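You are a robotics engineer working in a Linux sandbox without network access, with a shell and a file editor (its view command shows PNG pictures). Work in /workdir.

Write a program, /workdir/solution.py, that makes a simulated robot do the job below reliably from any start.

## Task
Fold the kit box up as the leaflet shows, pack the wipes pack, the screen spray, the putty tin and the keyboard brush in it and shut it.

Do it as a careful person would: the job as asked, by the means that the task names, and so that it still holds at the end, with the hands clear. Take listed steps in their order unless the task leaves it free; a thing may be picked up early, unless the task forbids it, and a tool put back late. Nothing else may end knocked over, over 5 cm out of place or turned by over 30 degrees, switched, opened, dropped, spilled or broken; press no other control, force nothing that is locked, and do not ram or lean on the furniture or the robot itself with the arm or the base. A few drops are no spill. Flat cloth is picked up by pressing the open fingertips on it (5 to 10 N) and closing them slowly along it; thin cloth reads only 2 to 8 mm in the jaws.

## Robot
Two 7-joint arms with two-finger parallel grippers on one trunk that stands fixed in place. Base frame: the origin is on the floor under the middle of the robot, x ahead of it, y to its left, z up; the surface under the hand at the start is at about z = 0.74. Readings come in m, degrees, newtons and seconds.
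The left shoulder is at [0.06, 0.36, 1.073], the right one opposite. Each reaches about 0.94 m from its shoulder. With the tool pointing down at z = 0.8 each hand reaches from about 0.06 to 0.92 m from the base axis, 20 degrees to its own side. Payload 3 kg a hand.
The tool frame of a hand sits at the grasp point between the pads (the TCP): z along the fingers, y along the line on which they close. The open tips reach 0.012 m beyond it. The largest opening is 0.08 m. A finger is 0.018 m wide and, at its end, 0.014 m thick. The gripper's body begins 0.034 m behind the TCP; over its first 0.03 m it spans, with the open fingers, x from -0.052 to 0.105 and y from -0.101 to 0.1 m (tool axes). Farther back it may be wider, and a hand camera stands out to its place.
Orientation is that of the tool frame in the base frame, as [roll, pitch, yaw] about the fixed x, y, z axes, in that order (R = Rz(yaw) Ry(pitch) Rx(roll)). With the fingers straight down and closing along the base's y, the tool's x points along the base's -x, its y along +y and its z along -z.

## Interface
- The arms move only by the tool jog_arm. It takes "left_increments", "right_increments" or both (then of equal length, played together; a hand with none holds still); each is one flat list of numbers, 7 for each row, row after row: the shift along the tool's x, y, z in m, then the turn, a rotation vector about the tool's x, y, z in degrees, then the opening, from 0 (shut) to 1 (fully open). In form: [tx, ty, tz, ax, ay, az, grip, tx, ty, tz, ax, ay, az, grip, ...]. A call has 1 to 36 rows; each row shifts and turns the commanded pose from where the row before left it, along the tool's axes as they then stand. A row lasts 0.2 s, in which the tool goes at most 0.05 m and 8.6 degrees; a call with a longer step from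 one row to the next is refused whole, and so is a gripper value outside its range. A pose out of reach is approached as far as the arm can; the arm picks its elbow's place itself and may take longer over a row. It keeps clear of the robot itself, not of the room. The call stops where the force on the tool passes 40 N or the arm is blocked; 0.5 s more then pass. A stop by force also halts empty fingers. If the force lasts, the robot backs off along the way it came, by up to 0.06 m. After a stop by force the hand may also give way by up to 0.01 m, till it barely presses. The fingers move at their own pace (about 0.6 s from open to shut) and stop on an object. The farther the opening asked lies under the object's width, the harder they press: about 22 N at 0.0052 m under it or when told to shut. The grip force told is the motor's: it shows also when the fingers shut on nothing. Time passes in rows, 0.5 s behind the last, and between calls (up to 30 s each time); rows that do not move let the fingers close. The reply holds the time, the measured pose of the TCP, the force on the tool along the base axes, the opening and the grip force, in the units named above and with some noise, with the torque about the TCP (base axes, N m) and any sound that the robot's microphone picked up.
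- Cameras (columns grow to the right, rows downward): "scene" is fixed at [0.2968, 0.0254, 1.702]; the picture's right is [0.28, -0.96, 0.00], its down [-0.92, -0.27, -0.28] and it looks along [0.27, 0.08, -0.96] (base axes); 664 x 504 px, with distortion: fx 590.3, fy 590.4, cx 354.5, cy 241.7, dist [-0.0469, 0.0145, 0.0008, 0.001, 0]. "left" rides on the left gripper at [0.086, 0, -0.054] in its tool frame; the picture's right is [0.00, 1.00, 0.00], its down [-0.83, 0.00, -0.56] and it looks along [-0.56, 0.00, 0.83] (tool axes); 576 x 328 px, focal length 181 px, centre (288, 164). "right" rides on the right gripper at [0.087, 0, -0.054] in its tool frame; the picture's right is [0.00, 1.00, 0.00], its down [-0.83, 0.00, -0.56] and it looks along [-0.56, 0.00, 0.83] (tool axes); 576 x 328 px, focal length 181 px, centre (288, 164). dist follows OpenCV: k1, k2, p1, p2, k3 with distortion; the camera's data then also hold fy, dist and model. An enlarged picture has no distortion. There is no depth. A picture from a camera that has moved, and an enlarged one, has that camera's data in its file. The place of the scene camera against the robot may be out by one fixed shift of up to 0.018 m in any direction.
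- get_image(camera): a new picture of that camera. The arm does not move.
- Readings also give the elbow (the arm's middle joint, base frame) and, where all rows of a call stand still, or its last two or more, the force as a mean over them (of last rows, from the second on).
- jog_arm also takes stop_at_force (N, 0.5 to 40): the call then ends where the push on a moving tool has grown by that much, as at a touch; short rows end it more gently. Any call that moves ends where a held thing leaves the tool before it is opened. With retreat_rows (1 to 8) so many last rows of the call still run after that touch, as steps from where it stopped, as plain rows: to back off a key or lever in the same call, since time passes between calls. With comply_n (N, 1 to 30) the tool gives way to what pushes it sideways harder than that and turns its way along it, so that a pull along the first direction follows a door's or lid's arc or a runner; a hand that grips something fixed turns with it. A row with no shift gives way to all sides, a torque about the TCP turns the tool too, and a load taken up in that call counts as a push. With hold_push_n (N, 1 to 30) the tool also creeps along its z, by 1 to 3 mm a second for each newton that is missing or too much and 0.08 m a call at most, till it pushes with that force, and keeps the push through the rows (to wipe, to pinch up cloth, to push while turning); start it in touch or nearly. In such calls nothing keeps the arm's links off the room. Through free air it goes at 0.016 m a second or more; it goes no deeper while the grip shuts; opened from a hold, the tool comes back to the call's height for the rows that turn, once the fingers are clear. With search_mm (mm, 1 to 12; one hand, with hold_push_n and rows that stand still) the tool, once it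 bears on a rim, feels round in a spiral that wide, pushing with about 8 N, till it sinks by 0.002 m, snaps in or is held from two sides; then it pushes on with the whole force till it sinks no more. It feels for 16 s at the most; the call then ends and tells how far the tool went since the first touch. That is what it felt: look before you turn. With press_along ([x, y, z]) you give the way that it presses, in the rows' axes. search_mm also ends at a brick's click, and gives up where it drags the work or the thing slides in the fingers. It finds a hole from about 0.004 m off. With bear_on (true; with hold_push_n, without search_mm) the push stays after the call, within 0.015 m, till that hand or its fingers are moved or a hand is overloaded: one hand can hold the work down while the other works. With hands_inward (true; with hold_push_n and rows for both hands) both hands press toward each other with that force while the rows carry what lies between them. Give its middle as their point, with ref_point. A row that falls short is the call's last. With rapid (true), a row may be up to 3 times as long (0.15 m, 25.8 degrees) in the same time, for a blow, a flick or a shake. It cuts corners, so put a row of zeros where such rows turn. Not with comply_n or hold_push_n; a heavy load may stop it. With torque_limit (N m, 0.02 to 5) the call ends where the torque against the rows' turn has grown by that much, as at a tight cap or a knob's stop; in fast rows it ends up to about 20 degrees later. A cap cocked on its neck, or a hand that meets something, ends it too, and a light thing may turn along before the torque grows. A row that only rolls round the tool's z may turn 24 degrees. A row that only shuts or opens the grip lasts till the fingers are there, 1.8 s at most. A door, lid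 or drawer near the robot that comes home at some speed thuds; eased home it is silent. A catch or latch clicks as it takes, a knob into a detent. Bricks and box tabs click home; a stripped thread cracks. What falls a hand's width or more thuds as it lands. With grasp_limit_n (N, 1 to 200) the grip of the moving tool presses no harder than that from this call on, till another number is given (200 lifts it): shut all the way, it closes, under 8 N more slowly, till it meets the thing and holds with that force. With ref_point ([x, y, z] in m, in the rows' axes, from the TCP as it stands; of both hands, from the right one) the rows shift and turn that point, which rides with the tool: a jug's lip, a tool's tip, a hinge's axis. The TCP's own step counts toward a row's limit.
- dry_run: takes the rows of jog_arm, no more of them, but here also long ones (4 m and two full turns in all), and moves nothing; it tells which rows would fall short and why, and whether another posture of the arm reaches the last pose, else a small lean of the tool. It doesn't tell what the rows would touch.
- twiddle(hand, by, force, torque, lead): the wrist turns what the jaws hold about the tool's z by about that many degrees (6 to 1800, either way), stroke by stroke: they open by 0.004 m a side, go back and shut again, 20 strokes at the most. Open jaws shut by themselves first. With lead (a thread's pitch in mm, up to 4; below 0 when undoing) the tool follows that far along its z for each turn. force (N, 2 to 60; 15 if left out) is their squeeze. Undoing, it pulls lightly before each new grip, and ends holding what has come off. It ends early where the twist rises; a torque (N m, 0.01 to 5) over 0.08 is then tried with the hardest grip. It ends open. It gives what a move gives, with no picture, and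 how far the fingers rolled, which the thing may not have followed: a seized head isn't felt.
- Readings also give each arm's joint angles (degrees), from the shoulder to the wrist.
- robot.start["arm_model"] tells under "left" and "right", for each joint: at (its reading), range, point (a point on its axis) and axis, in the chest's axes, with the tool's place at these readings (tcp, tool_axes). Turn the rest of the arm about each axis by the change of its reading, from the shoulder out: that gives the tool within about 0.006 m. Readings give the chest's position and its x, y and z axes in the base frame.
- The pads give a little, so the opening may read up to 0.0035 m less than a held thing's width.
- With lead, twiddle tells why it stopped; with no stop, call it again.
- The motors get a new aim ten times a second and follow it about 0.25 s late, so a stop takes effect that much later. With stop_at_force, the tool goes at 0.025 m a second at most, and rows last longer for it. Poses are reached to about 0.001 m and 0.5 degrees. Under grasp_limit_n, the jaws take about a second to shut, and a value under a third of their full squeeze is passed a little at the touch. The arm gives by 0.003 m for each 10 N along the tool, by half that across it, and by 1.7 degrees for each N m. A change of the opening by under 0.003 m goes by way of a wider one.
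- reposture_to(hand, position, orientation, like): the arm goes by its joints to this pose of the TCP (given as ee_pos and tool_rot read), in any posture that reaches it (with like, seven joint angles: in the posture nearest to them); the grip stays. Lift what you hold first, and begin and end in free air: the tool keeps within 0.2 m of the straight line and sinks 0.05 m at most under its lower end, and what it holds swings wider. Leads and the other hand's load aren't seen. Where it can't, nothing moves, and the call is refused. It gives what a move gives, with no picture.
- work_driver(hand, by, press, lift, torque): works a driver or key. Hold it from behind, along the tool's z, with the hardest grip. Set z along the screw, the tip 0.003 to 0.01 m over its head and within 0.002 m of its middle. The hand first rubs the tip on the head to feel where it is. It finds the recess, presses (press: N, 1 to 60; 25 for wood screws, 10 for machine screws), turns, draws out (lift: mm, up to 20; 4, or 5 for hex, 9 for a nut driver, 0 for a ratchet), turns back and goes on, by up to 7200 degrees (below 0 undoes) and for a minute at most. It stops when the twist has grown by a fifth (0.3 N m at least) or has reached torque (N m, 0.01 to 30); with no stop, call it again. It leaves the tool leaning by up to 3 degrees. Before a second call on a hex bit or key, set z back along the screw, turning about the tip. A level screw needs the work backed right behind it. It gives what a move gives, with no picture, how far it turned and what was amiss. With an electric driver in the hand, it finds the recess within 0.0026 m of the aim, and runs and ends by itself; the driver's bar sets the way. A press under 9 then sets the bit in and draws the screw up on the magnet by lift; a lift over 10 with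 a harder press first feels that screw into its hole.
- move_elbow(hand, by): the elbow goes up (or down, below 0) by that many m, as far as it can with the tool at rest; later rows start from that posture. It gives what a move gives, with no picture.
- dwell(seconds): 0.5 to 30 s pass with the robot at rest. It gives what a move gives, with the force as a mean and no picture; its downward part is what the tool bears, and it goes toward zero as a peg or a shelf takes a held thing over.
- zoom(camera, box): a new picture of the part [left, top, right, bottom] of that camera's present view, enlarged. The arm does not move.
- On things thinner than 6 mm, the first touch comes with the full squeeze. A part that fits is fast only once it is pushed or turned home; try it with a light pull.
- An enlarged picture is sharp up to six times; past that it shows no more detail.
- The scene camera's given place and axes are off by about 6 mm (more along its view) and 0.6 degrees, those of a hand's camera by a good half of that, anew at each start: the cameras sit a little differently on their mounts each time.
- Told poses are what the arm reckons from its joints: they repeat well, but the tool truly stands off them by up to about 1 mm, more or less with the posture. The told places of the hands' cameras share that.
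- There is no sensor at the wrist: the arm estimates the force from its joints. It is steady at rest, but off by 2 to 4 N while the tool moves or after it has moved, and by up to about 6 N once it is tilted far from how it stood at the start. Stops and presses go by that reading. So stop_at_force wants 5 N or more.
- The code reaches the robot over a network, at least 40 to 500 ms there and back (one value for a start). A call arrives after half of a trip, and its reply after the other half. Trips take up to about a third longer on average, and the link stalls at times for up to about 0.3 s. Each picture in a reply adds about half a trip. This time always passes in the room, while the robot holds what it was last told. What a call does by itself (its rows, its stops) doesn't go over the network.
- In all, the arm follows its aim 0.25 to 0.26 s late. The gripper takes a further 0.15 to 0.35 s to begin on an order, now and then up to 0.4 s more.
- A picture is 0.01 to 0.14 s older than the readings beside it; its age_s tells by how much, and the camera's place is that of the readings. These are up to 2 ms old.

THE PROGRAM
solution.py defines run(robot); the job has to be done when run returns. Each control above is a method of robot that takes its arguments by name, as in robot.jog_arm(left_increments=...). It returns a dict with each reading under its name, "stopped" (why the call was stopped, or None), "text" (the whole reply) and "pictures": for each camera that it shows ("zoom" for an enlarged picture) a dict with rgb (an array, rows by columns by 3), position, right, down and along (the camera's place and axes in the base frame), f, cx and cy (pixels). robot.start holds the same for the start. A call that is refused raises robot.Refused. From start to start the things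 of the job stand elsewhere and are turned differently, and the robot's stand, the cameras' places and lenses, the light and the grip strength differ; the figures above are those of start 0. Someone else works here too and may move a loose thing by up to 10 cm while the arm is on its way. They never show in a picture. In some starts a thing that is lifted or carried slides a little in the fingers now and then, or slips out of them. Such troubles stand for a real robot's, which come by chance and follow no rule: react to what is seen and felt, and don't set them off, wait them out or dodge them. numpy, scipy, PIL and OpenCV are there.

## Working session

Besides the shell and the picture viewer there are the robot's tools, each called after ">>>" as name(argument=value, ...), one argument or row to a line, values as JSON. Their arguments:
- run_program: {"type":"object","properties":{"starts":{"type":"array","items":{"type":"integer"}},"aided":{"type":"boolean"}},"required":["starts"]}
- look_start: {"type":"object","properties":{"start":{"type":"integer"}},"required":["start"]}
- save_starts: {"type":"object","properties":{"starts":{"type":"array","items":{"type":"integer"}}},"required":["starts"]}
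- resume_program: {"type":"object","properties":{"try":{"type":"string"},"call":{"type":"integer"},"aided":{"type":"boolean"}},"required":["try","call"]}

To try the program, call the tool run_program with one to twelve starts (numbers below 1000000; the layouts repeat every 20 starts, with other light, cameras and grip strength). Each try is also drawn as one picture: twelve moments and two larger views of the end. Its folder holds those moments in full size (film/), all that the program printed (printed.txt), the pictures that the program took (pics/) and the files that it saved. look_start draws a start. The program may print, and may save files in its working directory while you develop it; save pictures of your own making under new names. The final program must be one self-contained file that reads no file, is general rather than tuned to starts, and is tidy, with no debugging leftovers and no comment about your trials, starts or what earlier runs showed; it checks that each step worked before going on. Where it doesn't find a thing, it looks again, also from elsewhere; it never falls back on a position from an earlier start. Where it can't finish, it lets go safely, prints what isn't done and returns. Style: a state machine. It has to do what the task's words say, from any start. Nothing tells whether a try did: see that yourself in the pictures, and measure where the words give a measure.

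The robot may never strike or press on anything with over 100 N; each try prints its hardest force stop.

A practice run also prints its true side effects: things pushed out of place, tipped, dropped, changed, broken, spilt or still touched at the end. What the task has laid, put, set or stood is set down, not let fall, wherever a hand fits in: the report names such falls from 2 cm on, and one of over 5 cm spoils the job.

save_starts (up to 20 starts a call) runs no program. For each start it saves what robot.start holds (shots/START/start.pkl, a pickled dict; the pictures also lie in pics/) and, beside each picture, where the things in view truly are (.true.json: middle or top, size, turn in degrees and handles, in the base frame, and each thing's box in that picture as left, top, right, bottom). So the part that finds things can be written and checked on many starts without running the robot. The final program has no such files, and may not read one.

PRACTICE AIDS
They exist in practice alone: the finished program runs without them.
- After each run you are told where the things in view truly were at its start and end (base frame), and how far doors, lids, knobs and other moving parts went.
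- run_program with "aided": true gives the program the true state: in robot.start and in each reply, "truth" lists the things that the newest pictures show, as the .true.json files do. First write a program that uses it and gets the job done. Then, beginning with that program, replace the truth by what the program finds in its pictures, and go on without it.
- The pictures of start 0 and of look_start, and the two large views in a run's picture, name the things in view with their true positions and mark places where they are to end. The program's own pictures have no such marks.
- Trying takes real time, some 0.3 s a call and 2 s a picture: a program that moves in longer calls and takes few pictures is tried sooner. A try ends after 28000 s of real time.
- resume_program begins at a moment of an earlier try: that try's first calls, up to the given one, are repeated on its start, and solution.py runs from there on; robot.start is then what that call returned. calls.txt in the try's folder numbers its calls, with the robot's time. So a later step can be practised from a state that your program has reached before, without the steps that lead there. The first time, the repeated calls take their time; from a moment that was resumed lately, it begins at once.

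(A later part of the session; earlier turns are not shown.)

>>> run_program(
  starts=[3,5,6,10,12,1],
  aided=true,
)

```text
start 3: the program ran to its end; ended at 69 s after 48 calls; force stops 3, the hardest at 40 N; side effects: kit box is still touched; picture: runs/083_start3/film.png
truly, at the start (base frame, m): kit box middle [0.422, -0.013, 0.741], turned 18.0 degrees; wipes pack middle [0.614, 0.031, 0.75], turned 116.0 degrees; kit box inside top [0.421, -0.011, 0.743], turned 18.0 degrees; screen spray middle [0.608, 0.134, 0.75], turned -77.0 degrees; putty tin middle [0.513, -0.254, 0.75], turned 88.0 degrees; keyboard brush middle [0.638, -0.227, 0.749], turned -102.0 degrees; kit box right back ear middle [0.487, 0.122, 0.741], turned to 0.0 degrees (shut 90.0, open 0.0); kit box inner wall middle [0.473, -0.169, 0.741], turned to 0.0 degrees (shut 90.0, open 0.0); kit box right lid wing middle [0.444, 0.221, 0.741], turned to 0.0 degrees (shut 90.0, open 0.0); kit box right side middle [0.521, 0.019, 0.741], turned to -0.0 degrees (shut 90.0, open 0.0); kit box back wall middle [0.388, 0.09, 0.741], turned to -0.0 degrees (shut 90.0, open 0.0); kit box wall top middle [0.465, -0.143, 0.741], turned to -0.0 degrees (shut 90.0, open 0.0); kit box right front ear middle [0.555, -0.085, 0.741], turned to -0.0 degrees (shut 90.0, open 0.0); kit box lid middle [0.356, 0.189, 0.741], turned to 0.0 degrees (shut 90.0, open 0.0); folded teal t-shirt middle [0.464, -0.479, 0.769], turned -89.0 degrees; kit box front wall middle [0.456, -0.116, 0.741], turned to -0.0 degrees (shut 90.0, open 0.0)
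truly, at the end (base frame, m): kit box middle [0.42, -0.009, 0.741], turned 18.0 degrees; wipes pack middle [0.614, 0.031, 0.75], turned 116.0 degrees; kit box inside top [0.42, -0.008, 0.743], turned 18.0 degrees; screen spray middle [0.608, 0.134, 0.75], turned -77.0 degrees; putty tin middle [0.513, -0.254, 0.75], turned 88.0 degrees; keyboard brush middle [0.638, -0.227, 0.749], turned -102.0 degrees; kit box front wall middle [0.454, -0.113, 0.742], turned to 0.0 degrees (shut 90.0, open 0.0); kit box wall top middle [0.462, -0.139, 0.742], turned to 0.0 degrees (shut 90.0, open 0.0); kit box right side middle [0.519, 0.023, 0.742], turned to 0.1 degrees (shut 90.0, open 0.0); kit box left side middle [0.321, -0.041, 0.742], turned to 0.1 degrees (shut 90.0, open 0.0); kit box right front ear middle [0.553, -0.082, 0.742], turned to 0.0 degrees (shut 90.0, open 0.0); kit box left front ear middle [0.356, -0.146, 0.742], turned to 0.0 degrees (shut 90.0, open 0.0); kit box inner wall middle [0.471, -0.165, 0.742], turned to 0.0 degrees (shut 90.0, open 0.0); kit box back wall middle [0.386, 0.094, 0.742], turned to 0.1 degrees (shut 90.0, open 0.0); kit box right back ear middle [0.485, 0.126, 0.742], turned to 0.2 degrees (shut 90.0, open 0.0); kit box left back ear middle [0.288, 0.062, 0.742], turned to 0.1 degrees (shut 90.0, open 0.0)
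truly, parts that move: kit box right back ear turns from 90 (shut) to 0 (open) degrees: 0 at the start, 0 to 0.2 on the way, 0.2 at the end; kit box inner wall turns from 90 (shut) to 0 (open) degrees: 0 at the start, 0 to 0 on the way, 0 at the end; kit box right lid wing turns from 90 (shut) to 0 (open) degrees: 0 at the start, 0 to 0 on the way, 0 at the end; kit box right side turns from 90 (shut) to 0 (open) degrees: -0 at the start, -0 to 0.1 on the way, 0.1 at the end; kit box back wall turns from 90 (shut) to 0 (open) degrees: -0 at the start, -0 to 0.1 on the way, 0.1 at the end; kit box wall top turns from 90 (shut) to 0 (open) degrees: -0 at the start, -0 to -0 on the way, 0 at the end; kit box right front ear turns from 90 (shut) to 0 (open) degrees: -0 at the start, -0 to -0 on the way, 0 at the end; kit box lid turns from 90 (shut) to 0 (open) degrees: 0 at the start, 0 to 0 on the way, -0 at the end
place blank: a move ended early: stopped in row 4 (right hand): the force on the tool passed its limit at 40 N (the readings are from after the stop); the commanded pose is now the measured one
place blank: a move ended early: stopped in row 3 (right hand): the force on the tool passed its limit at 40 N (the readings are from after the stop); the commanded pose is now the measured one
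TROUBLE place_blank a move ended early: stopped in row 4 (right hand): the force on the tool passed its limit at 40 N (the readings are from after the stop); the commanded pose is now the measured one
TROUBLE place_blank a move ended early: stopped in row 3 (right hand): the force on the tool passed its limit at 40 N (the readings are from after the stop); the commanded pose is now the measured one
TROUBLE place_blank a move ended early: stopped in row 3 (right hand): the force on the tool passed its limit at 40 N (the readings are from after the stop); the commanded pose is now the measured one
su0 pb15! pb29! pb41!

start 5: the program ran to its end; ended at 73 s after 47 calls; force stops 3, the hardest at 40 N; side effects: none; picture: runs/083_start5/film.png
truly, at the start (base frame, m): kit box middle [0.416, -0.025, 0.741], turned -18.0 degrees; wipes pack middle [0.655, 0.117, 0.75], turned 100.0 degrees; kit box inside top [0.417, -0.023, 0.743], turned -18.0 degrees; screen spray middle [0.666, 0.242, 0.75], turned -11.0 degrees; putty tin middle [0.603, -0.117, 0.75], turned -88.0 degrees; keyboard brush middle [0.681, -0.043, 0.749], turned 9.0 degrees; kit box lid flap middle [0.51, 0.272, 0.741], turned to 0.0 degrees (shut 90.0, open 0.0); kit box lid middle [0.48, 0.177, 0.741], turned to 0.0 degrees (shut 90.0, open 0.0); kit box right lid wing middle [0.57, 0.152, 0.741], turned to 0.0 degrees (shut 90.0, open 0.0); kit box left lid wing middle [0.392, 0.209, 0.741], turned to 0.0 degrees (shut 90.0, open 0.0); kit box right front ear middle [0.482, -0.161, 0.741], turned to -0.0 degrees (shut 90.0, open 0.0); kit box back wall middle [0.449, 0.079, 0.741], turned to -0.0 degrees (shut 90.0, open 0.0); kit box right back ear middle [0.548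, 0.047, 0.741], turned to 0.0 degrees (shut 90.0, open 0.0); kit box wall top middle [0.375, -0.155, 0.741], turned to -0.0 degrees (shut 90.0, open 0.0); kit box front wall middle [0.384, -0.129, 0.741], turned to -0.0 degrees (shut 90.0, open 0.0); kit box inner wall middle [0.367, -0.182, 0.741], turned to 0.0 degrees (shut 90.0, open 0.0)
truly, at the end (base frame, m): kit box middle [0.418, -0.015, 0.741], turned -18.0 degrees; wipes pack middle [0.655, 0.117, 0.75], turned 100.0 degrees; kit box inside top [0.419, -0.014, 0.743], turned -18.0 degrees; screen spray middle [0.666, 0.242, 0.75], turned -11.0 degrees; putty tin middle [0.603, -0.117, 0.75], turned -88.0 degrees; keyboard brush middle [0.681, -0.043, 0.749], turned 9.0 degrees; kit box front wall middle [0.385, -0.119, 0.742], turned to 0.0 degrees (shut 90.0, open 0.0); kit box left side middle [0.319, 0.017, 0.742], turned to 0.2 degrees (shut 90.0, open 0.0); kit box wall top middle [0.376, -0.145, 0.742], turned to -0.0 degrees (shut 90.0, open 0.0); kit box right side middle [0.517, -0.047, 0.742], turned to 0.1 degrees (shut 90.0, open 0.0); kit box left front ear middle [0.286, -0.088, 0.742], turned to 0.0 degrees (shut 90.0, open 0.0); kit box right front ear middle [0.483, -0.151, 0.742], turned to 0.0 degrees (shut 90.0, open 0.0); kit box inner wall middle [0.368, -0.171, 0.742], turned to -0.0 degrees (shut 90.0, open 0.0); kit box back wall middle [0.451, 0.088, 0.741], turned to -0.0 degrees (shut 90.0, open 0.0); kit box left back ear middle [0.353, 0.12, 0.742], turned to 0.2 degrees (shut 90.0, open 0.0); kit box right back ear middle [0.55, 0.056, 0.742], turned to 0.2 degrees (shut 90.0, open 0.0)
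truly, parts that move: kit box lid flap turns from 90 (shut) to 0 (open) degrees: 0 at the start, 0 to 0 on the way, 0 at the end; kit box lid turns from 90 (shut) to 0 (open) degrees: 0 at the start, 0 to 0 on the way, 0 at the end; kit box right lid wing turns from 90 (shut) to 0 (open) degrees: 0 at the start, 0 to 0 on the way, 0 at the end; kit box left lid wing turns from 90 (shut) to 0 (open) degrees: 0 at the start, 0 to 0.1 on the way, 0.1 at the end; kit box right front ear turns from 90 (shut) to 0 (open) degrees: -0 at the start, -0 to -0 on the way, 0 at the end; kit box back wall turns from 90 (shut) to 0 (open) degrees: -0 at the start, -0 to -0 on the way, -0 at the end; kit box right back ear turns from 90 (shut) to 0 (open) degrees: 0 at the start, 0 to 0.2 on the way, 0.2 at the end; kit box wall top turns from 90 (shut) to 0 (open) degrees: -0 at the start, -0 to -0 on the way, -0 at the end
place blank: a move ended early: stopped in row 4 (right hand): the force on the tool passed its limit at 40 N (the readings are from after the stop); the commanded pose is now the measured one
place blank: a move ended early: stopped in row 3 (right hand): the force on the tool passed its limit at 40 N (the readings are from after the stop); the commanded pose is now the measured one
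TROUBLE place_blank a move ended early: stopped in row 4 (right hand): the force on the tool passed its limit at 40 N (the readings are from after the stop); the commanded pose is now the measured one
TROUBLE place_blank a move ended early: stopped in row 3 (right hand): the force on the tool passed its limit at 40 N (the readings are from after the stop); the commanded pose is now the measured one
TROUBLE place_blank a move ended early: stopped in row 4 (right hand): the force on the tool passed its limit at 40 N (the readings are from after the stop); the commanded pose is now the measured one
su0 pb15! pb28! pb39!

start 6: the program ran to its end; ended at 65 s after 53 calls; force stops 0; side effects: none; picture: runs/083_start6/film.png
truly, at the start (base frame, m): kit box middle [0.437, 0.152, 0.741], turned -19.0 degrees; wipes pack middle [0.673, 0.162, 0.75], turned -25.0 degrees; kit box inside top [0.437, 0.153, 0.743], turned -19.0 degrees; screen spray middle [0.684, 0.266, 0.75], turned -118.0 degrees; putty tin middle [0.668, -0.069, 0.75], turned -42.0 degrees; keyboard brush middle [0.586, 0.046, 0.749], turned 2.0 degrees; kit box right front ear middle [0.499, 0.014, 0.741], turned to -0.0 degrees (shut 90.0, open 0.0); kit box inner wall middle [0.383, -0.004, 0.741], turned to -0.0 degrees (shut 90.0, open 0.0); kit box wall top middle [0.392, 0.022, 0.741], turned to -0.0 degrees (shut 90.0, open 0.0); kit box left lid wing middle [0.418, 0.386, 0.741], turned to 0.0 degrees (shut 90.0, open 0.0); kit box left back ear middle [0.374, 0.288, 0.741], turned to 0.0 degrees (shut 90.0, open 0.0); kit box front wall middle [0.401, 0.049, 0.741], turned to -0.0 degrees (shut 90.0, open 0.0); kit box lid middle [0.506, 0.352, 0.741], turned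 to -0.0 degrees (shut 90.0, open 0.0); kit box back wall middle [0.472, 0.255, 0.741], turned to -0.0 degrees (shut 90.0, open 0.0); kit box right side middle [0.535, 0.118, 0.741], turned to -0.0 degrees (shut 90.0, open 0.0); kit box left side middle [0.339, 0.185, 0.741], turned to -0.0 degrees (shut 90.0, open 0.0)
truly, at the end (base frame, m): kit box middle [0.417, 0.033, 0.741], turned -13.0 degrees; wipes pack middle [0.673, 0.162, 0.75], turned -25.0 degrees; kit box inside top [0.417, 0.035, 0.743], turned -13.0 degrees; screen spray middle [0.684, 0.266, 0.75], turned -118.0 degrees; putty tin middle [0.668, -0.069, 0.75], turned -42.0 degrees; keyboard brush middle [0.586, 0.046, 0.749], turned 2.0 degrees; kit box front wall middle [0.392, -0.073, 0.742], turned to 0.0 degrees (shut 90.0, open 0.0); kit box wall top middle [0.385, -0.1, 0.742], turned to 0.1 degrees (shut 90.0, open 0.0); kit box right side middle [0.518, 0.01, 0.742], turned to 0.1 degrees (shut 90.0, open 0.0); kit box inner wall middle [0.379, -0.126, 0.742], turned to 0.1 degrees (shut 90.0, open 0.0); kit box right front ear middle [0.492, -0.097, 0.742], turned to 0.2 degrees (shut 90.0, open 0.0); kit box left side middle [0.316, 0.057, 0.742], turned to 0.4 degrees (shut 90.0, open 0.0); kit box left front ear middle [0.291, -0.05, 0.742], turned to 0.3 degrees (shut 90.0, open 0.0); kit box lid middle [0.466, 0.24, 0.741], turned to -0.0 degrees (shut 90.0, open 0.0); kit box back wall middle [0.442, 0.139, 0.741], turned to -0.0 degrees (shut 90.0, open 0.0); kit box left lid wing middle [0.375, 0.265, 0.742], turned to 0.1 degrees (shut 90.0, open 0.0)
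truly, parts that move: kit box right front ear turns from 90 (shut) to 0 (open) degrees: -0 at the start, -0 to 0.2 on the way, 0.2 at the end; kit box inner wall turns from 90 (shut) to 0 (open) degrees: -0 at the start, -0 to 0.1 on the way, 0.1 at the end; kit box wall top turns from 90 (shut) to 0 (open) degrees: -0 at the start, -0 to 0.1 on the way, 0.1 at the end; kit box left lid wing turns from 90 (shut) to 0 (open) degrees: 0 at the start, 0 to 0.1 on the way, 0.1 at the end; kit box left back ear turns from 90 (shut) to 0 (open) degrees: 0 at the start, 0 to 0 on the way, 0 at the end; kit box front wall turns from 90 (shut) to 0 (open) degrees: -0 at the start, -0 to -0 on the way, 0 at the end; kit box lid turns from 90 (shut) to 0 (open) degrees: -0 at the start, -0 to 0.1 on the way, -0 at the end; kit box back wall turns from 90 (shut) to 0 (open) degrees: -0 at the start, -0.2 to 0.1 on the way, -0 at the end
place blank: the box did not come along
place blank: the box did not come along
TROUBLE place_blank the box did not come along
TROUBLE place_blank the box did not come along
TROUBLE place_blank the box did not come along
su0 pb15! pb30! pb43!

start 10: the program ran to its end; ended at 67 s after 50 calls; force stops 3, the hardest at 40 N; side effects: kit box is still touched; picture: runs/083_start10/film.png
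truly, at the start (base frame, m): kit box middle [0.39, -0.07, 0.741], turned 12.0 degrees; wipes pack middle [0.592, 0.093, 0.75], turned -163.0 degrees; kit box inside top [0.389, -0.068, 0.743], turned 12.0 degrees; screen spray middle [0.487, 0.263, 0.75], turned -12.0 degrees; putty tin middle [0.623, -0.226, 0.75], turned -169.0 degrees; keyboard brush middle [0.614, 0.019, 0.749], turned 170.0 degrees; kit box inner wall middle [0.424, -0.23, 0.741], turned to 0.0 degrees (shut 90.0, open 0.0); kit box wall top middle [0.418, -0.203, 0.741], turned to -0.0 degrees (shut 90.0, open 0.0); kit box right front ear middle [0.514, -0.156, 0.741], turned to -0.0 degrees (shut 90.0, open 0.0); kit box front wall middle [0.412, -0.176, 0.741], turned to -0.0 degrees (shut 90.0, open 0.0); kit box right side middle [0.491, -0.048, 0.741], turned to -0.0 degrees (shut 90.0, open 0.0); kit box left front ear middle [0.311, -0.199, 0.741], turned to -0.0 degrees (shut 90.0, open 0.0); kit box left side middle [0.288, -0.092, 0.741], turned to -0.0 degrees (shut 90.0, open 0.0); folded teal t-shirt middle [0.464, -0.479, 0.769], turned -89.0 degrees; box leaflet middle [0.788, 0.071, 0.873], turned -93.0 degrees; folded teal t-shirt middle [0.469, -0.472, 0.75], turned -91.0 degrees
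truly, at the end (base frame, m): kit box middle [0.39, -0.067, 0.741], turned 12.0 degrees; wipes pack middle [0.592, 0.093, 0.75], turned -163.0 degrees; kit box inside top [0.39, -0.066, 0.743], turned 12.0 degrees; screen spray middle [0.487, 0.263, 0.75], turned -12.0 degrees; putty tin middle [0.623, -0.226, 0.75], turned -169.0 degrees; keyboard brush middle [0.614, 0.019, 0.749], turned 170.0 degrees; kit box front wall middle [0.412, -0.174, 0.742], turned to 0.0 degrees (shut 90.0, open 0.0); kit box wall top middle [0.418, -0.201, 0.742], turned to 0.0 degrees (shut 90.0, open 0.0); kit box left side middle [0.289, -0.089, 0.742], turned to 0.4 degrees (shut 90.0, open 0.0); kit box right side middle [0.491, -0.046, 0.742], turned to 0.3 degrees (shut 90.0, open 0.0); kit box left front ear middle [0.311, -0.196, 0.742], turned to 0.1 degrees (shut 90.0, open 0.0); kit box right front ear middle [0.514, -0.154, 0.742], turned to 0.1 degrees (shut 90.0, open 0.0); kit box inner wall middle [0.424, -0.228, 0.742], turned to -0.0 degrees (shut 90.0, open 0.0); kit box back wall middle [0.368, 0.039, 0.741], turned to 0.0 degrees (shut 90.0, open 0.0); kit box left back ear middle [0.266, 0.017, 0.742], turned to 0.1 degrees (shut 90.0, open 0.0); kit box right back ear middle [0.469, 0.06, 0.742], turned to 0.1 degrees (shut 90.0, open 0.0)
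truly, parts that move: kit box inner wall turns from 90 (shut) to 0 (open) degrees: 0 at the start, 0 to 0 on the way, -0 at the end; kit box wall top turns from 90 (shut) to 0 (open) degrees: -0 at the start, -0 to -0 on the way, 0 at the end; kit box right front ear turns from 90 (shut) to 0 (open) degrees: -0 at the start, -0 to 0.1 on the way, 0.1 at the end; kit box front wall turns from 90 (shut) to 0 (open) degrees: -0 at the start, -0 to -0 on the way, 0 at the end; kit box right side turns from 90 (shut) to 0 (open) degrees: -0 at the start, -0 to 0.3 on the way, 0.3 at the end; kit box left front ear turns from 90 (shut) to 0 (open) degrees: -0 at the start, -0 to 0.1 on the way, 0.1 at the end; kit box left side turns from 90 (shut) to 0 (open) degrees: -0 at the start, -0 to 0.4 on the way, 0.4 at the end; kit box back wall turns from 90 (shut) to 0 (open) degrees: -0 at the start, -0 to -0 on the way, 0 at the end
place blank: a move ended early: stopped in row 4 (right hand): the force on the tool passed its limit at 40 N (the readings are from after the stop); the commanded pose is now the measured one
place blank: a move ended early: stopped in row 3 (right hand): the force on the tool passed its limit at 40 N (the readings are from after the stop); the commanded pose is now the measured one
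TROUBLE place_blank a move ended early: stopped in row 4 (right hand): the force on the tool passed its limit at 40 N (the readings are from after the stop); the commanded pose is now the measured one
TROUBLE place_blank a move ended early: stopped in row 3 (right hand): the force on the tool passed its limit at 40 N (the readings are from after the stop); the commanded pose is now the measured one
TROUBLE place_blank a move ended early: stopped in row 3 (right hand): the force on the tool passed its limit at 40 N (the readings are from after the stop); the commanded pose is now the measured one
su0 pb15! pb30! pb42!

start 12: the program ran to its end; ended at 70 s after 47 calls; force stops 3, the hardest at 40 N; side effects: none; picture: runs/083_start12/film.png
truly, at the start (base frame, m): kit box middle [0.458, 0.203, 0.741], turned 161.0 degrees; wipes pack middle [0.649, 0.096, 0.75], turned -141.0 degrees; kit box inside top [0.457, 0.202, 0.743], turned 161.0 degrees; screen spray middle [0.734, 0.301, 0.75], turned -113.0 degrees; putty tin middle [0.682, -0.079, 0.75], turned -61.0 degrees; keyboard brush middle [0.639, -0.175, 0.749], turned 162.0 degrees; kit box left lid wing middle [0.475, -0.031, 0.741], turned to 0.0 degrees (shut 90.0, open 0.0); kit box inner wall middle [0.512, 0.358, 0.741], turned to -0.0 degrees (shut 90.0, open 0.0); kit box wall top middle [0.503, 0.332, 0.741], turned to -0.0 degrees (shut 90.0, open 0.0); kit box lid flap middle [0.355, -0.09, 0.741], turned to 0.0 degrees (shut 90.0, open 0.0); kit box left back ear middle [0.52, 0.067, 0.741], turned to 0.0 degrees (shut 90.0, open 0.0); kit box lid middle [0.388, 0.003, 0.741], turned to 0.0 degrees (shut 90.0, open 0.0); kit box front wall middle [0.494, 0.306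, 0.741], turned to -0.0 degrees (shut 90.0, open 0.0); kit box left front ear middle [0.592, 0.273, 0.741], turned to -0.0 degrees (shut 90.0, open 0.0); kit box right front ear middle [0.396, 0.341, 0.741], turned to -0.0 degrees (shut 90.0, open 0.0); kit box back wall middle [0.422, 0.101, 0.741], turned to -0.0 degrees (shut 90.0, open 0.0)
truly, at the end (base frame, m): kit box middle [0.46, 0.198, 0.741], turned 161.0 degrees; wipes pack middle [0.649, 0.096, 0.75], turned -141.0 degrees; kit box inside top [0.46, 0.197, 0.743], turned 161.0 degrees; screen spray middle [0.734, 0.301, 0.75], turned -113.0 degrees; putty tin middle [0.682, -0.079, 0.75], turned -61.0 degrees; keyboard brush middle [0.639, -0.175, 0.749], turned 162.0 degrees; kit box front wall middle [0.496, 0.301, 0.742], turned to 0.0 degrees (shut 90.0, open 0.0); kit box left side middle [0.558, 0.164, 0.742], turned to 0.2 degrees (shut 90.0, open 0.0); kit box right side middle [0.362, 0.232, 0.742], turned to 0.1 degrees (shut 90.0, open 0.0); kit box wall top middle [0.505, 0.327, 0.742], turned to 0.0 degrees (shut 90.0, open 0.0); kit box left front ear middle [0.594, 0.268, 0.742], turned to 0.0 degrees (shut 90.0, open 0.0); kit box right front ear middle [0.398, 0.336, 0.742], turned to 0.0 degrees (shut 90.0, open 0.0); kit box inner wall middle [0.514, 0.353, 0.742], turned to 0.0 degrees (shut 90.0, open 0.0); kit box back wall middle [0.424, 0.096, 0.742], turned to 0.1 degrees (shut 90.0, open 0.0); kit box left back ear middle [0.522, 0.062, 0.742], turned to 0.2 degrees (shut 90.0, open 0.0); kit box right back ear middle [0.327, 0.13, 0.742], turned to 0.3 degrees (shut 90.0, open 0.0)
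truly, parts that move: kit box left lid wing turns from 90 (shut) to 0 (open) degrees: 0 at the start, 0 to 0 on the way, 0 at the end; kit box inner wall turns from 90 (shut) to 0 (open) degrees: -0 at the start, -0 to -0 on the way, 0 at the end; kit box wall top turns from 90 (shut) to 0 (open) degrees: -0 at the start, -0 to -0 on the way, 0 at the end; kit box lid flap turns from 90 (shut) to 0 (open) degrees: 0 at the start, 0 to 0 on the way, 0 at the end; kit box left back ear turns from 90 (shut) to 0 (open) degrees: 0 at the start, 0 to 0.2 on the way, 0.2 at the end; kit box lid turns from 90 (shut) to 0 (open) degrees: 0 at the start, 0 to 0 on the way, 0 at the end; kit box front wall turns from 90 (shut) to 0 (open) degrees: -0 at the start, -0 to 0.1 on the way, 0 at the end; kit box left front ear turns from 90 (shut) to 0 (open) degrees: -0 at the start, -0 to -0 on the way, 0 at the end
place blank: a move ended early: stopped in row 3 (left hand): the force on the tool passed its limit at 40 N (the readings are from after the stop); the commanded pose is now the measured one
place blank: a move ended early: stopped in row 4 (left hand): the force on the tool passed its limit at 40 N (the readings are from after the stop); the commanded pose is now the measured one
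TROUBLE place_blank a move ended early: stopped in row 3 (left hand): the force on the tool passed its limit at 40 N (the readings are from after the stop); the commanded pose is now the measured one
TROUBLE place_blank a move ended early: stopped in row 4 (left hand): the force on the tool passed its limit at 40 N (the readings are from after the stop); the commanded pose is now the measured one
TROUBLE place_blank a move ended early: stopped in row 3 (left hand): the force on the tool passed its limit at 40 N (the readings are from after the stop); the commanded pose is now the measured one
su0 pb15! pb28! pb40!

start 1: the program ran to its end; ended at 823 s after 436 calls; force stops 0; side effects: none; picture: runs/083_start1/film.png
truly, at the start (base frame, m): kit box middle [0.563, 0.041, 0.741], turned -6.0 degrees; wipes pack middle [0.794, 0.116, 0.75], turned 81.0 degrees; kit box inside top [0.563, 0.043, 0.743], turned -6.0 degrees; screen spray middle [0.781, 0.29, 0.75], turned 24.0 degrees; putty tin middle [0.743, -0.104, 0.75], turned -140.0 degrees; keyboard brush middle [0.803, -0.006, 0.749], turned -148.0 degrees; kit box inner wall middle [0.546, -0.122, 0.741], turned to 0.0 degrees (shut 90.0, open 0.0); kit box wall top middle [0.549, -0.095, 0.741], turned to -0.0 degrees (shut 90.0, open 0.0); kit box front wall middle [0.552, -0.067, 0.741], turned to -0.0 degrees (shut 90.0, open 0.0); kit box left front ear middle [0.449, -0.057, 0.741], turned to -0.0 degrees (shut 90.0, open 0.0); kit box lid middle [0.586, 0.252, 0.741], turned to 0.0 degrees (shut 90.0, open 0.0); kit box lid flap middle [0.596, 0.351, 0.741], turned to 0.0 degrees (shut 90.0, open 0.0); kit box right front ear middle [0.655, -0.079, 0.741], turned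 to -0.0 degrees (shut 90.0, open 0.0); kit box right lid wing middle [0.679, 0.246, 0.741], turned to 0.0 degrees (shut 90.0, open 0.0); kit box left lid wing middle [0.493, 0.265, 0.741], turned to 0.0 degrees (shut 90.0, open 0.0); kit box back wall middle [0.575, 0.149, 0.741], turned to -0.0 degrees (shut 90.0, open 0.0)
truly, at the end (base frame, m): kit box inside top [0.543, -0.037, 0.743], turned -7.0 degrees; kit box wall top middle [0.532, -0.119, 0.791], turned to 88.3 degrees (shut 90.0, open 0.0); kit box lid middle [0.543, -0.034, 0.787], turned to 92.1 degrees (shut 90.0, open 0.0); kit box inner wall middle [0.533, -0.115, 0.767], turned to 90.8 degrees (shut 90.0, open 0.0); kit box front wall middle [0.532, -0.123, 0.766], turned to 89.4 degrees (shut 90.0, open 0.0); kit box left lid wing middle [0.469, -0.027, 0.768], turned to 87.8 degrees (shut 90.0, open 0.0); kit box left side middle [0.464, -0.029, 0.766], turned to 89.5 degrees (shut 90.0, open 0.0); kit box right side middle [0.621, -0.049, 0.766], turned to 89.5 degrees (shut 90.0, open 0.0); kit box back wall middle [0.554, 0.044, 0.766], turned to 90.3 degrees (shut 90.0, open 0.0); folded teal t-shirt middle [0.614, -0.379, 0.769], turned -89.0 degrees; folded teal t-shirt middle [0.619, -0.372, 0.75], turned -91.0 degrees; box leaflet middle [0.973, 0.09, 0.873], turned -83.0 degrees
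truly, parts that move: kit box inner wall turns from 90 (shut) to 0 (open) degrees: 0 at the start, 0 to 109.6 on the way, 90.8 at the end; kit box wall top turns from 90 (shut) to 0 (open) degrees: -0 at the start, -0 to 97.2 on the way, 88.3 at the end; kit box front wall turns from 90 (shut) to 0 (open) degrees: -0 at the start, -0 to 90.6 on the way, 89.4 at the end; kit box left front ear turns from 90 (shut) to 0 (open) degrees: -0 at the start, -26.8 to 142.1 on the way, 89.6 at the end; kit box lid turns from 90 (shut) to 0 (open) degrees: 0 at the start, -2.7 to 92.1 on the way, 92.1 at the end; kit box lid flap turns from 90 (shut) to 0 (open) degrees: 0 at the start, 0 to 172 on the way, 98.3 at the end; kit box right front ear turns from 90 (shut) to 0 (open) degrees: -0 at the start, -52.4 to 137.2 on the way, 89.6 at the end; kit box right lid wing turns from 90 (shut) to 0 (open) degrees: 0 at the start, 0 to 172 on the way, 93.2 at the end
raise back wall: the back wall did not stay up
TROUBLE raise_back_wall the back wall did not stay up
su0 pb15 ssw15 fsw74 ffe87 sfw106 rfw123 lfw128 mr145 fbe161 slf180 clf225(gap17) rbw245! rbw261 pt275 pt312 cp318 pt321 pt333 cp339 pt342 pt354 cp360 pt363 pt386 cp392 tts395 sl407 cl433
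```

```bash
cd /workdir && python3 tmp/cl.py 083_start5 15 30; python3 tmp/cl.py 083_start6 15 45 | cut -c1-150; grep -n "look\|TROUBLE\|==" runs/083_start1/log.txt | sed -n 1,34p | cut -c1-200
```

```text
16 mov0 F[-56.2 -68.4 191.9][-0 1 -0]w80 D[-57.9 211.7 192 ][1 0 0]w80 box=[1 -0 1] tilt=0
17 mov0 F[-56 -68.6 191.9][-0 -0 0]w80 D[-58 211.5 192.1][2 -0 1]w80
18 jog12 F[-0.5 -30.2 81.5][-1 0 1]w80 D[0.2 209.2 191.8][-0 1 -0]w80
21 jog5 F[-0.4 -29.6 16.5][0 1 -0]w80 D[0.4 209.5 191.9][1 1 0]w80
22 jog3 F[-0.1 -29.6 14.9][-1 -2 6]w80 D[0.3 209.4 191.9][1 1 0]w80
23 jog2 F[-0.1 -29.6 14.9][-1 -3 9]w80 D[0.3 209.4 191.9][1 1 0]w80
24 jog9 F[-1.3 -22.2 15.6][-0 0 0]w80 D[-2.6 219.1 192.3][1 0 0]w80 box=[0 5 1] tilt=0
25 jog1 F[-1.5 -22.2 15.4][-0 -1 1]w80 D[-2.4 218.4 201.9][0 -0 0]w80
26 jog1 F[-0.8 -28.1 14.9][-1 4 9]w80 D[-2.5 218.5 201.8][1 -0 0]w80 box=[1 2 1] tilt=0
27 jog2 F[-0.8 -28.3 14.9][-1 4 10]w80 D[-2.5 218.2 201.9][1 -0 0]w80
28 jog13 F[-0.5 -31 201.2][-1 -0 -1]w80 D[-2.5 218.2 201.9][1 1 -0]w80 box=[2 1 1] tilt=0
29 jog3 F[0.4 -30.5 80.7][-0 1 -1]w80 D[0.1 209 191.8][-1 0 0]w80
16 mov0 F[-57.8 -64.9 191.7][-1 1 -0]w80 D[-57.6 214.3 191.4][0 -0 -1]w80 box=[2 -1 1] tilt=0
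17 mov0 F[-57.7 -64.8 191.8][-1 1 -0]w80 D[-57.4 214.1 191.5][-0 -1 -2]w80
18 jog12 F[0.1 -28.9 81 ][-2 1 1]w80 D[0.9 210.3 191.5][0 1 1]w80
21 jog5 F[0.2 -29.6 15.7][-1 -0 2]w80 D[0.7 210.6 191.5][-1 1 2]w80 box=[2 -0 1] tilt=0
22 jog3 F[0.5 -29.4 15.3][-1 -2 8]w80 D[0.6 210.6 191.6][-1 1 2]w80
23 jog2 F[0.5 -29.4 15.2][-1 -3 11]w80 D[0.6 210.6 191.6][-1 1 2]w80
24 jog13 F[28.6 -160.3 15.1][-3 3 8]w80 D[-5.4 75.4 191.3][1 0 -0]w80 box=[12 -77 2] tilt=0
25 jog2 F[28.6 -160.3 15.1][-3 3 8]w80 D[-5.5 75.5 191.3][1 1 -1]w80
26 jog6 F[28.9 -161.9 110.8][-1 0 -0]w80 D[-5.2 75.4 191.2][1 0 1]w80 box=[12 -78 2] tilt=0
29 jog1 F[13.2 -85.4 110.9][-1 1 0]w80 D[-7 153.4 201.5][2 -0 0]w80 box=[1 -1 2] tilt=0
30 jog6 F[12.7 -86 200.7][-1 0 -1]w80 D[-6.8 153.4 201.4][1 1 -0]w80
31 jog4 F[0.1 -29.5 81.3][-2 0 1]w80 D[1 210.5 191.8][0 0 1]w80
34 jog5 F[0.2 -29.1 15.8][-2 1 -0]w80 D[1 210.1 191.7][1 0 1]w80 box=[2 -1 1] tilt=0
35 jog3 F[0.5 -29.1 15.1][-2 -1 8]w80 D[0.9 210 191.7][1 0 1]w80
36 jog2 F[0.5 -29.1 15.1][-2 -2 11]w80 D[1 209.9 191.8][1 0 1]w80
37 jog7 F[8.9 -76.5 15 ][-2 4 9]w80 D[0.9 160.9 190.8][3 0 -1]w80 box=[5 -24 1] tilt=0
38 jog2 F[8.9 -76.5 15 ][-2 4 9]w80 D[0.9 160.9 190.8][3 0 -1]w80
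39 jog5 F[8.7 -78.3 111.3][-1 1 -1]w80 D[0.7 161.2 190.8][2 1 -2]w80
42 jog1 F[4.9 -55 110.8][-1 1 0]w80 D[-0.5 184.5 201.6][2 1 -1]w80 box=[2 -1 1] tilt=0
43 jog6 F[4.4 -54.9 200.7][-2 -0 -0]w80 D[-0.4 184.3 201.3][1 0 -1]w80
44 jog4 F[0.4 -29 80.2][-1 -1 0]w80 D[0.4 209.7 192 ][1 -1 -1]w80
2:== survey #0-15 t=22 gap 67('bar', 'bar') fmax 3 sw[32, 31]
3:== place_blank #15-15 t=22 gap 999() fmax 0 sw[32, 31]
4:  look #20 sh0.95/292 at 563,41,-6 err[-0.4  0.4] -0.3 
5:  look #37 sh0.81/197 at 566,40,-6 err[ 1.6 -2.1] 0.1 fw=6/13
6:  look #40 sh0.89/272 at 565,40,-6 err[ 0.4 -1.8] -0.1 fw=12/13
7:  look #57 sh0.77/190 at 568,40,-6 err[ 1.5 -1.9] 0.3 fw=8/16
8:  look #60 sh0.86/259 at 567,40,-6 err[ 0.5 -1.6] -0.1 fw=14/16
9:  look #74 sh0.89/253 at 562,42,-7 err[-1.5 -1.6] -1.0 fw=21/21 nw=15/13
10:== start_side_walls #15-74 t=127 gap 46('wrist', 'cam') fmax 27 sw[46, 55]
11:  look #77 sh0.88/259 at 562,42,-7 err[-1.6 -0.8] -1.1 fw=21/21 nw=15/13
12:  look #81 sh0.83/237 at 576,40,-8 err[-1.1 -0.6] -1.0 fw=142/142 ffe=0/-11 fbe=0/-11 nw=116/115
13:  look #87 sh0.97/396 at 581,41,-8 err[-0.9 -0.1] -0.8 fw=94/92 ffe=-26/-26 fbe=-26/-26 nw=91/88 nfe=-12/-12 nbe=-12/-12
14:== fold_side_walls #74-87 t=159 gap 28('block', 'cam') fmax 22 sw[47, 54]
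15:  look #91 sh0.97/311 at 581,41,-8 err[-0.6  0.1] -0.9 fw=94/92 ffe=-27/-26 fbe=-25/-26 nw=90 nfe=-14/-12 nbe=-12
16:  look #106 sh0.99/145 at 582,40,-8 err[-1.4  0.3] -0.8 fw=88/87 ffe=75/72 fbe=-26/-26 nw=83 nfe=75/75 nbe=-12
17:== fold_front_ears #87-106 t=194 gap 39('bar', 'block') fmax 18 sw[51, 59]
18:  look #123 sh0.94/147 at 583,44,-8 err[-0.8  1.1] -0.1 fr=17/12 ri=0/8 fw=83/82 ffe=75 fbe=-26/-26 nw=83 nfe=73/75 nbe=-12/-12
19:== start_front_wall #106-123 t=221 gap 142('bar', 'block') fmax 19 sw[51, 58]
20:== roll_front_wall #123-128 t=239 gap 33('bar', 'bar') fmax 17 sw[51, 50]
22:== lock_front_wall #128-145 t=269 gap 32('bar', 'bar') fmax 23 sw[52, 60]
24:  look #153 sh0.90/467 at 581,42,-8 err[-2.1 -0. ] -0.3 fbe=-27 nbe=-12
25:  look #161 sh0.98/394 at 520,-47,-1 err[-1.7  0.3] -0.7 fbe=-26 nbe=-12/-12
26:== make_room #145-161 t=294 gap 41('bar', 'block') fmax 2 sw[60, 46]
27:  look #165 sh0.82/318 at 520,-47,-1 err[-2.2  0. ] -0.7 fbe=-28/-26 nbe=-11/-12
28:  look #180 sh0.86/283 at 521,-46,-1 err[-2.4  0.5] -0.8 fbe=97/92 nbe=95/91
29:== fold_back_ears #161-180 t=330 gap 89('block', 'block') fmax 22 sw[58, 71]
30:  look #183 sh0.90/248 at 521,-46,-1 err[-1.8  0.9] -0.7 fbe=94 nbe=95
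31:  look #200 sh0.92/314 at 521,-45,-1 err[-1.7  1. ] -0.2 ri=90/87 fbe=91 nbe=95 nw=14/14
32:  look #225 sh0.96/333 at 523,-44,-2 err[-1.4  0.5] -0.6 ri=90/86 in=90/94 fl=20/19 fbe=90 fw=17/16 nbe=94/90 nw=16/14
33:== start_lid_flaps #180-225 t=410 gap 91('bar', 'bar') fmax 30 sw[64, 42]
34:  look #228 sh0.81/217 at 522,-44,-2 err[-2.   0.7] -0.8 ri=90/86 in=90/94 fl=22/19 fbe=91/91 fw=17/16 nbe=93/90 nw=15/14
35:  look #245 sh0.97/191 at 521,-44,-2 err[-2.7  0.1] -0.2 ri=90/86 fl=97/98 fbe=90/91 fw=93/93 nbe=93/90 nw=45/48
36:== crease_lid_flaps #225-245 t=462 gap 17('block', 'block') fmax 31 sw[66, 59]
37:  look #248 sh0.96/275 at 523,-44,-2 err[-1.2  0.4] 0.1 ri=90/86 in=90/94 fl=98/98 fbe=90 fw=92/93 nbe=93/90 nw=49/48
```

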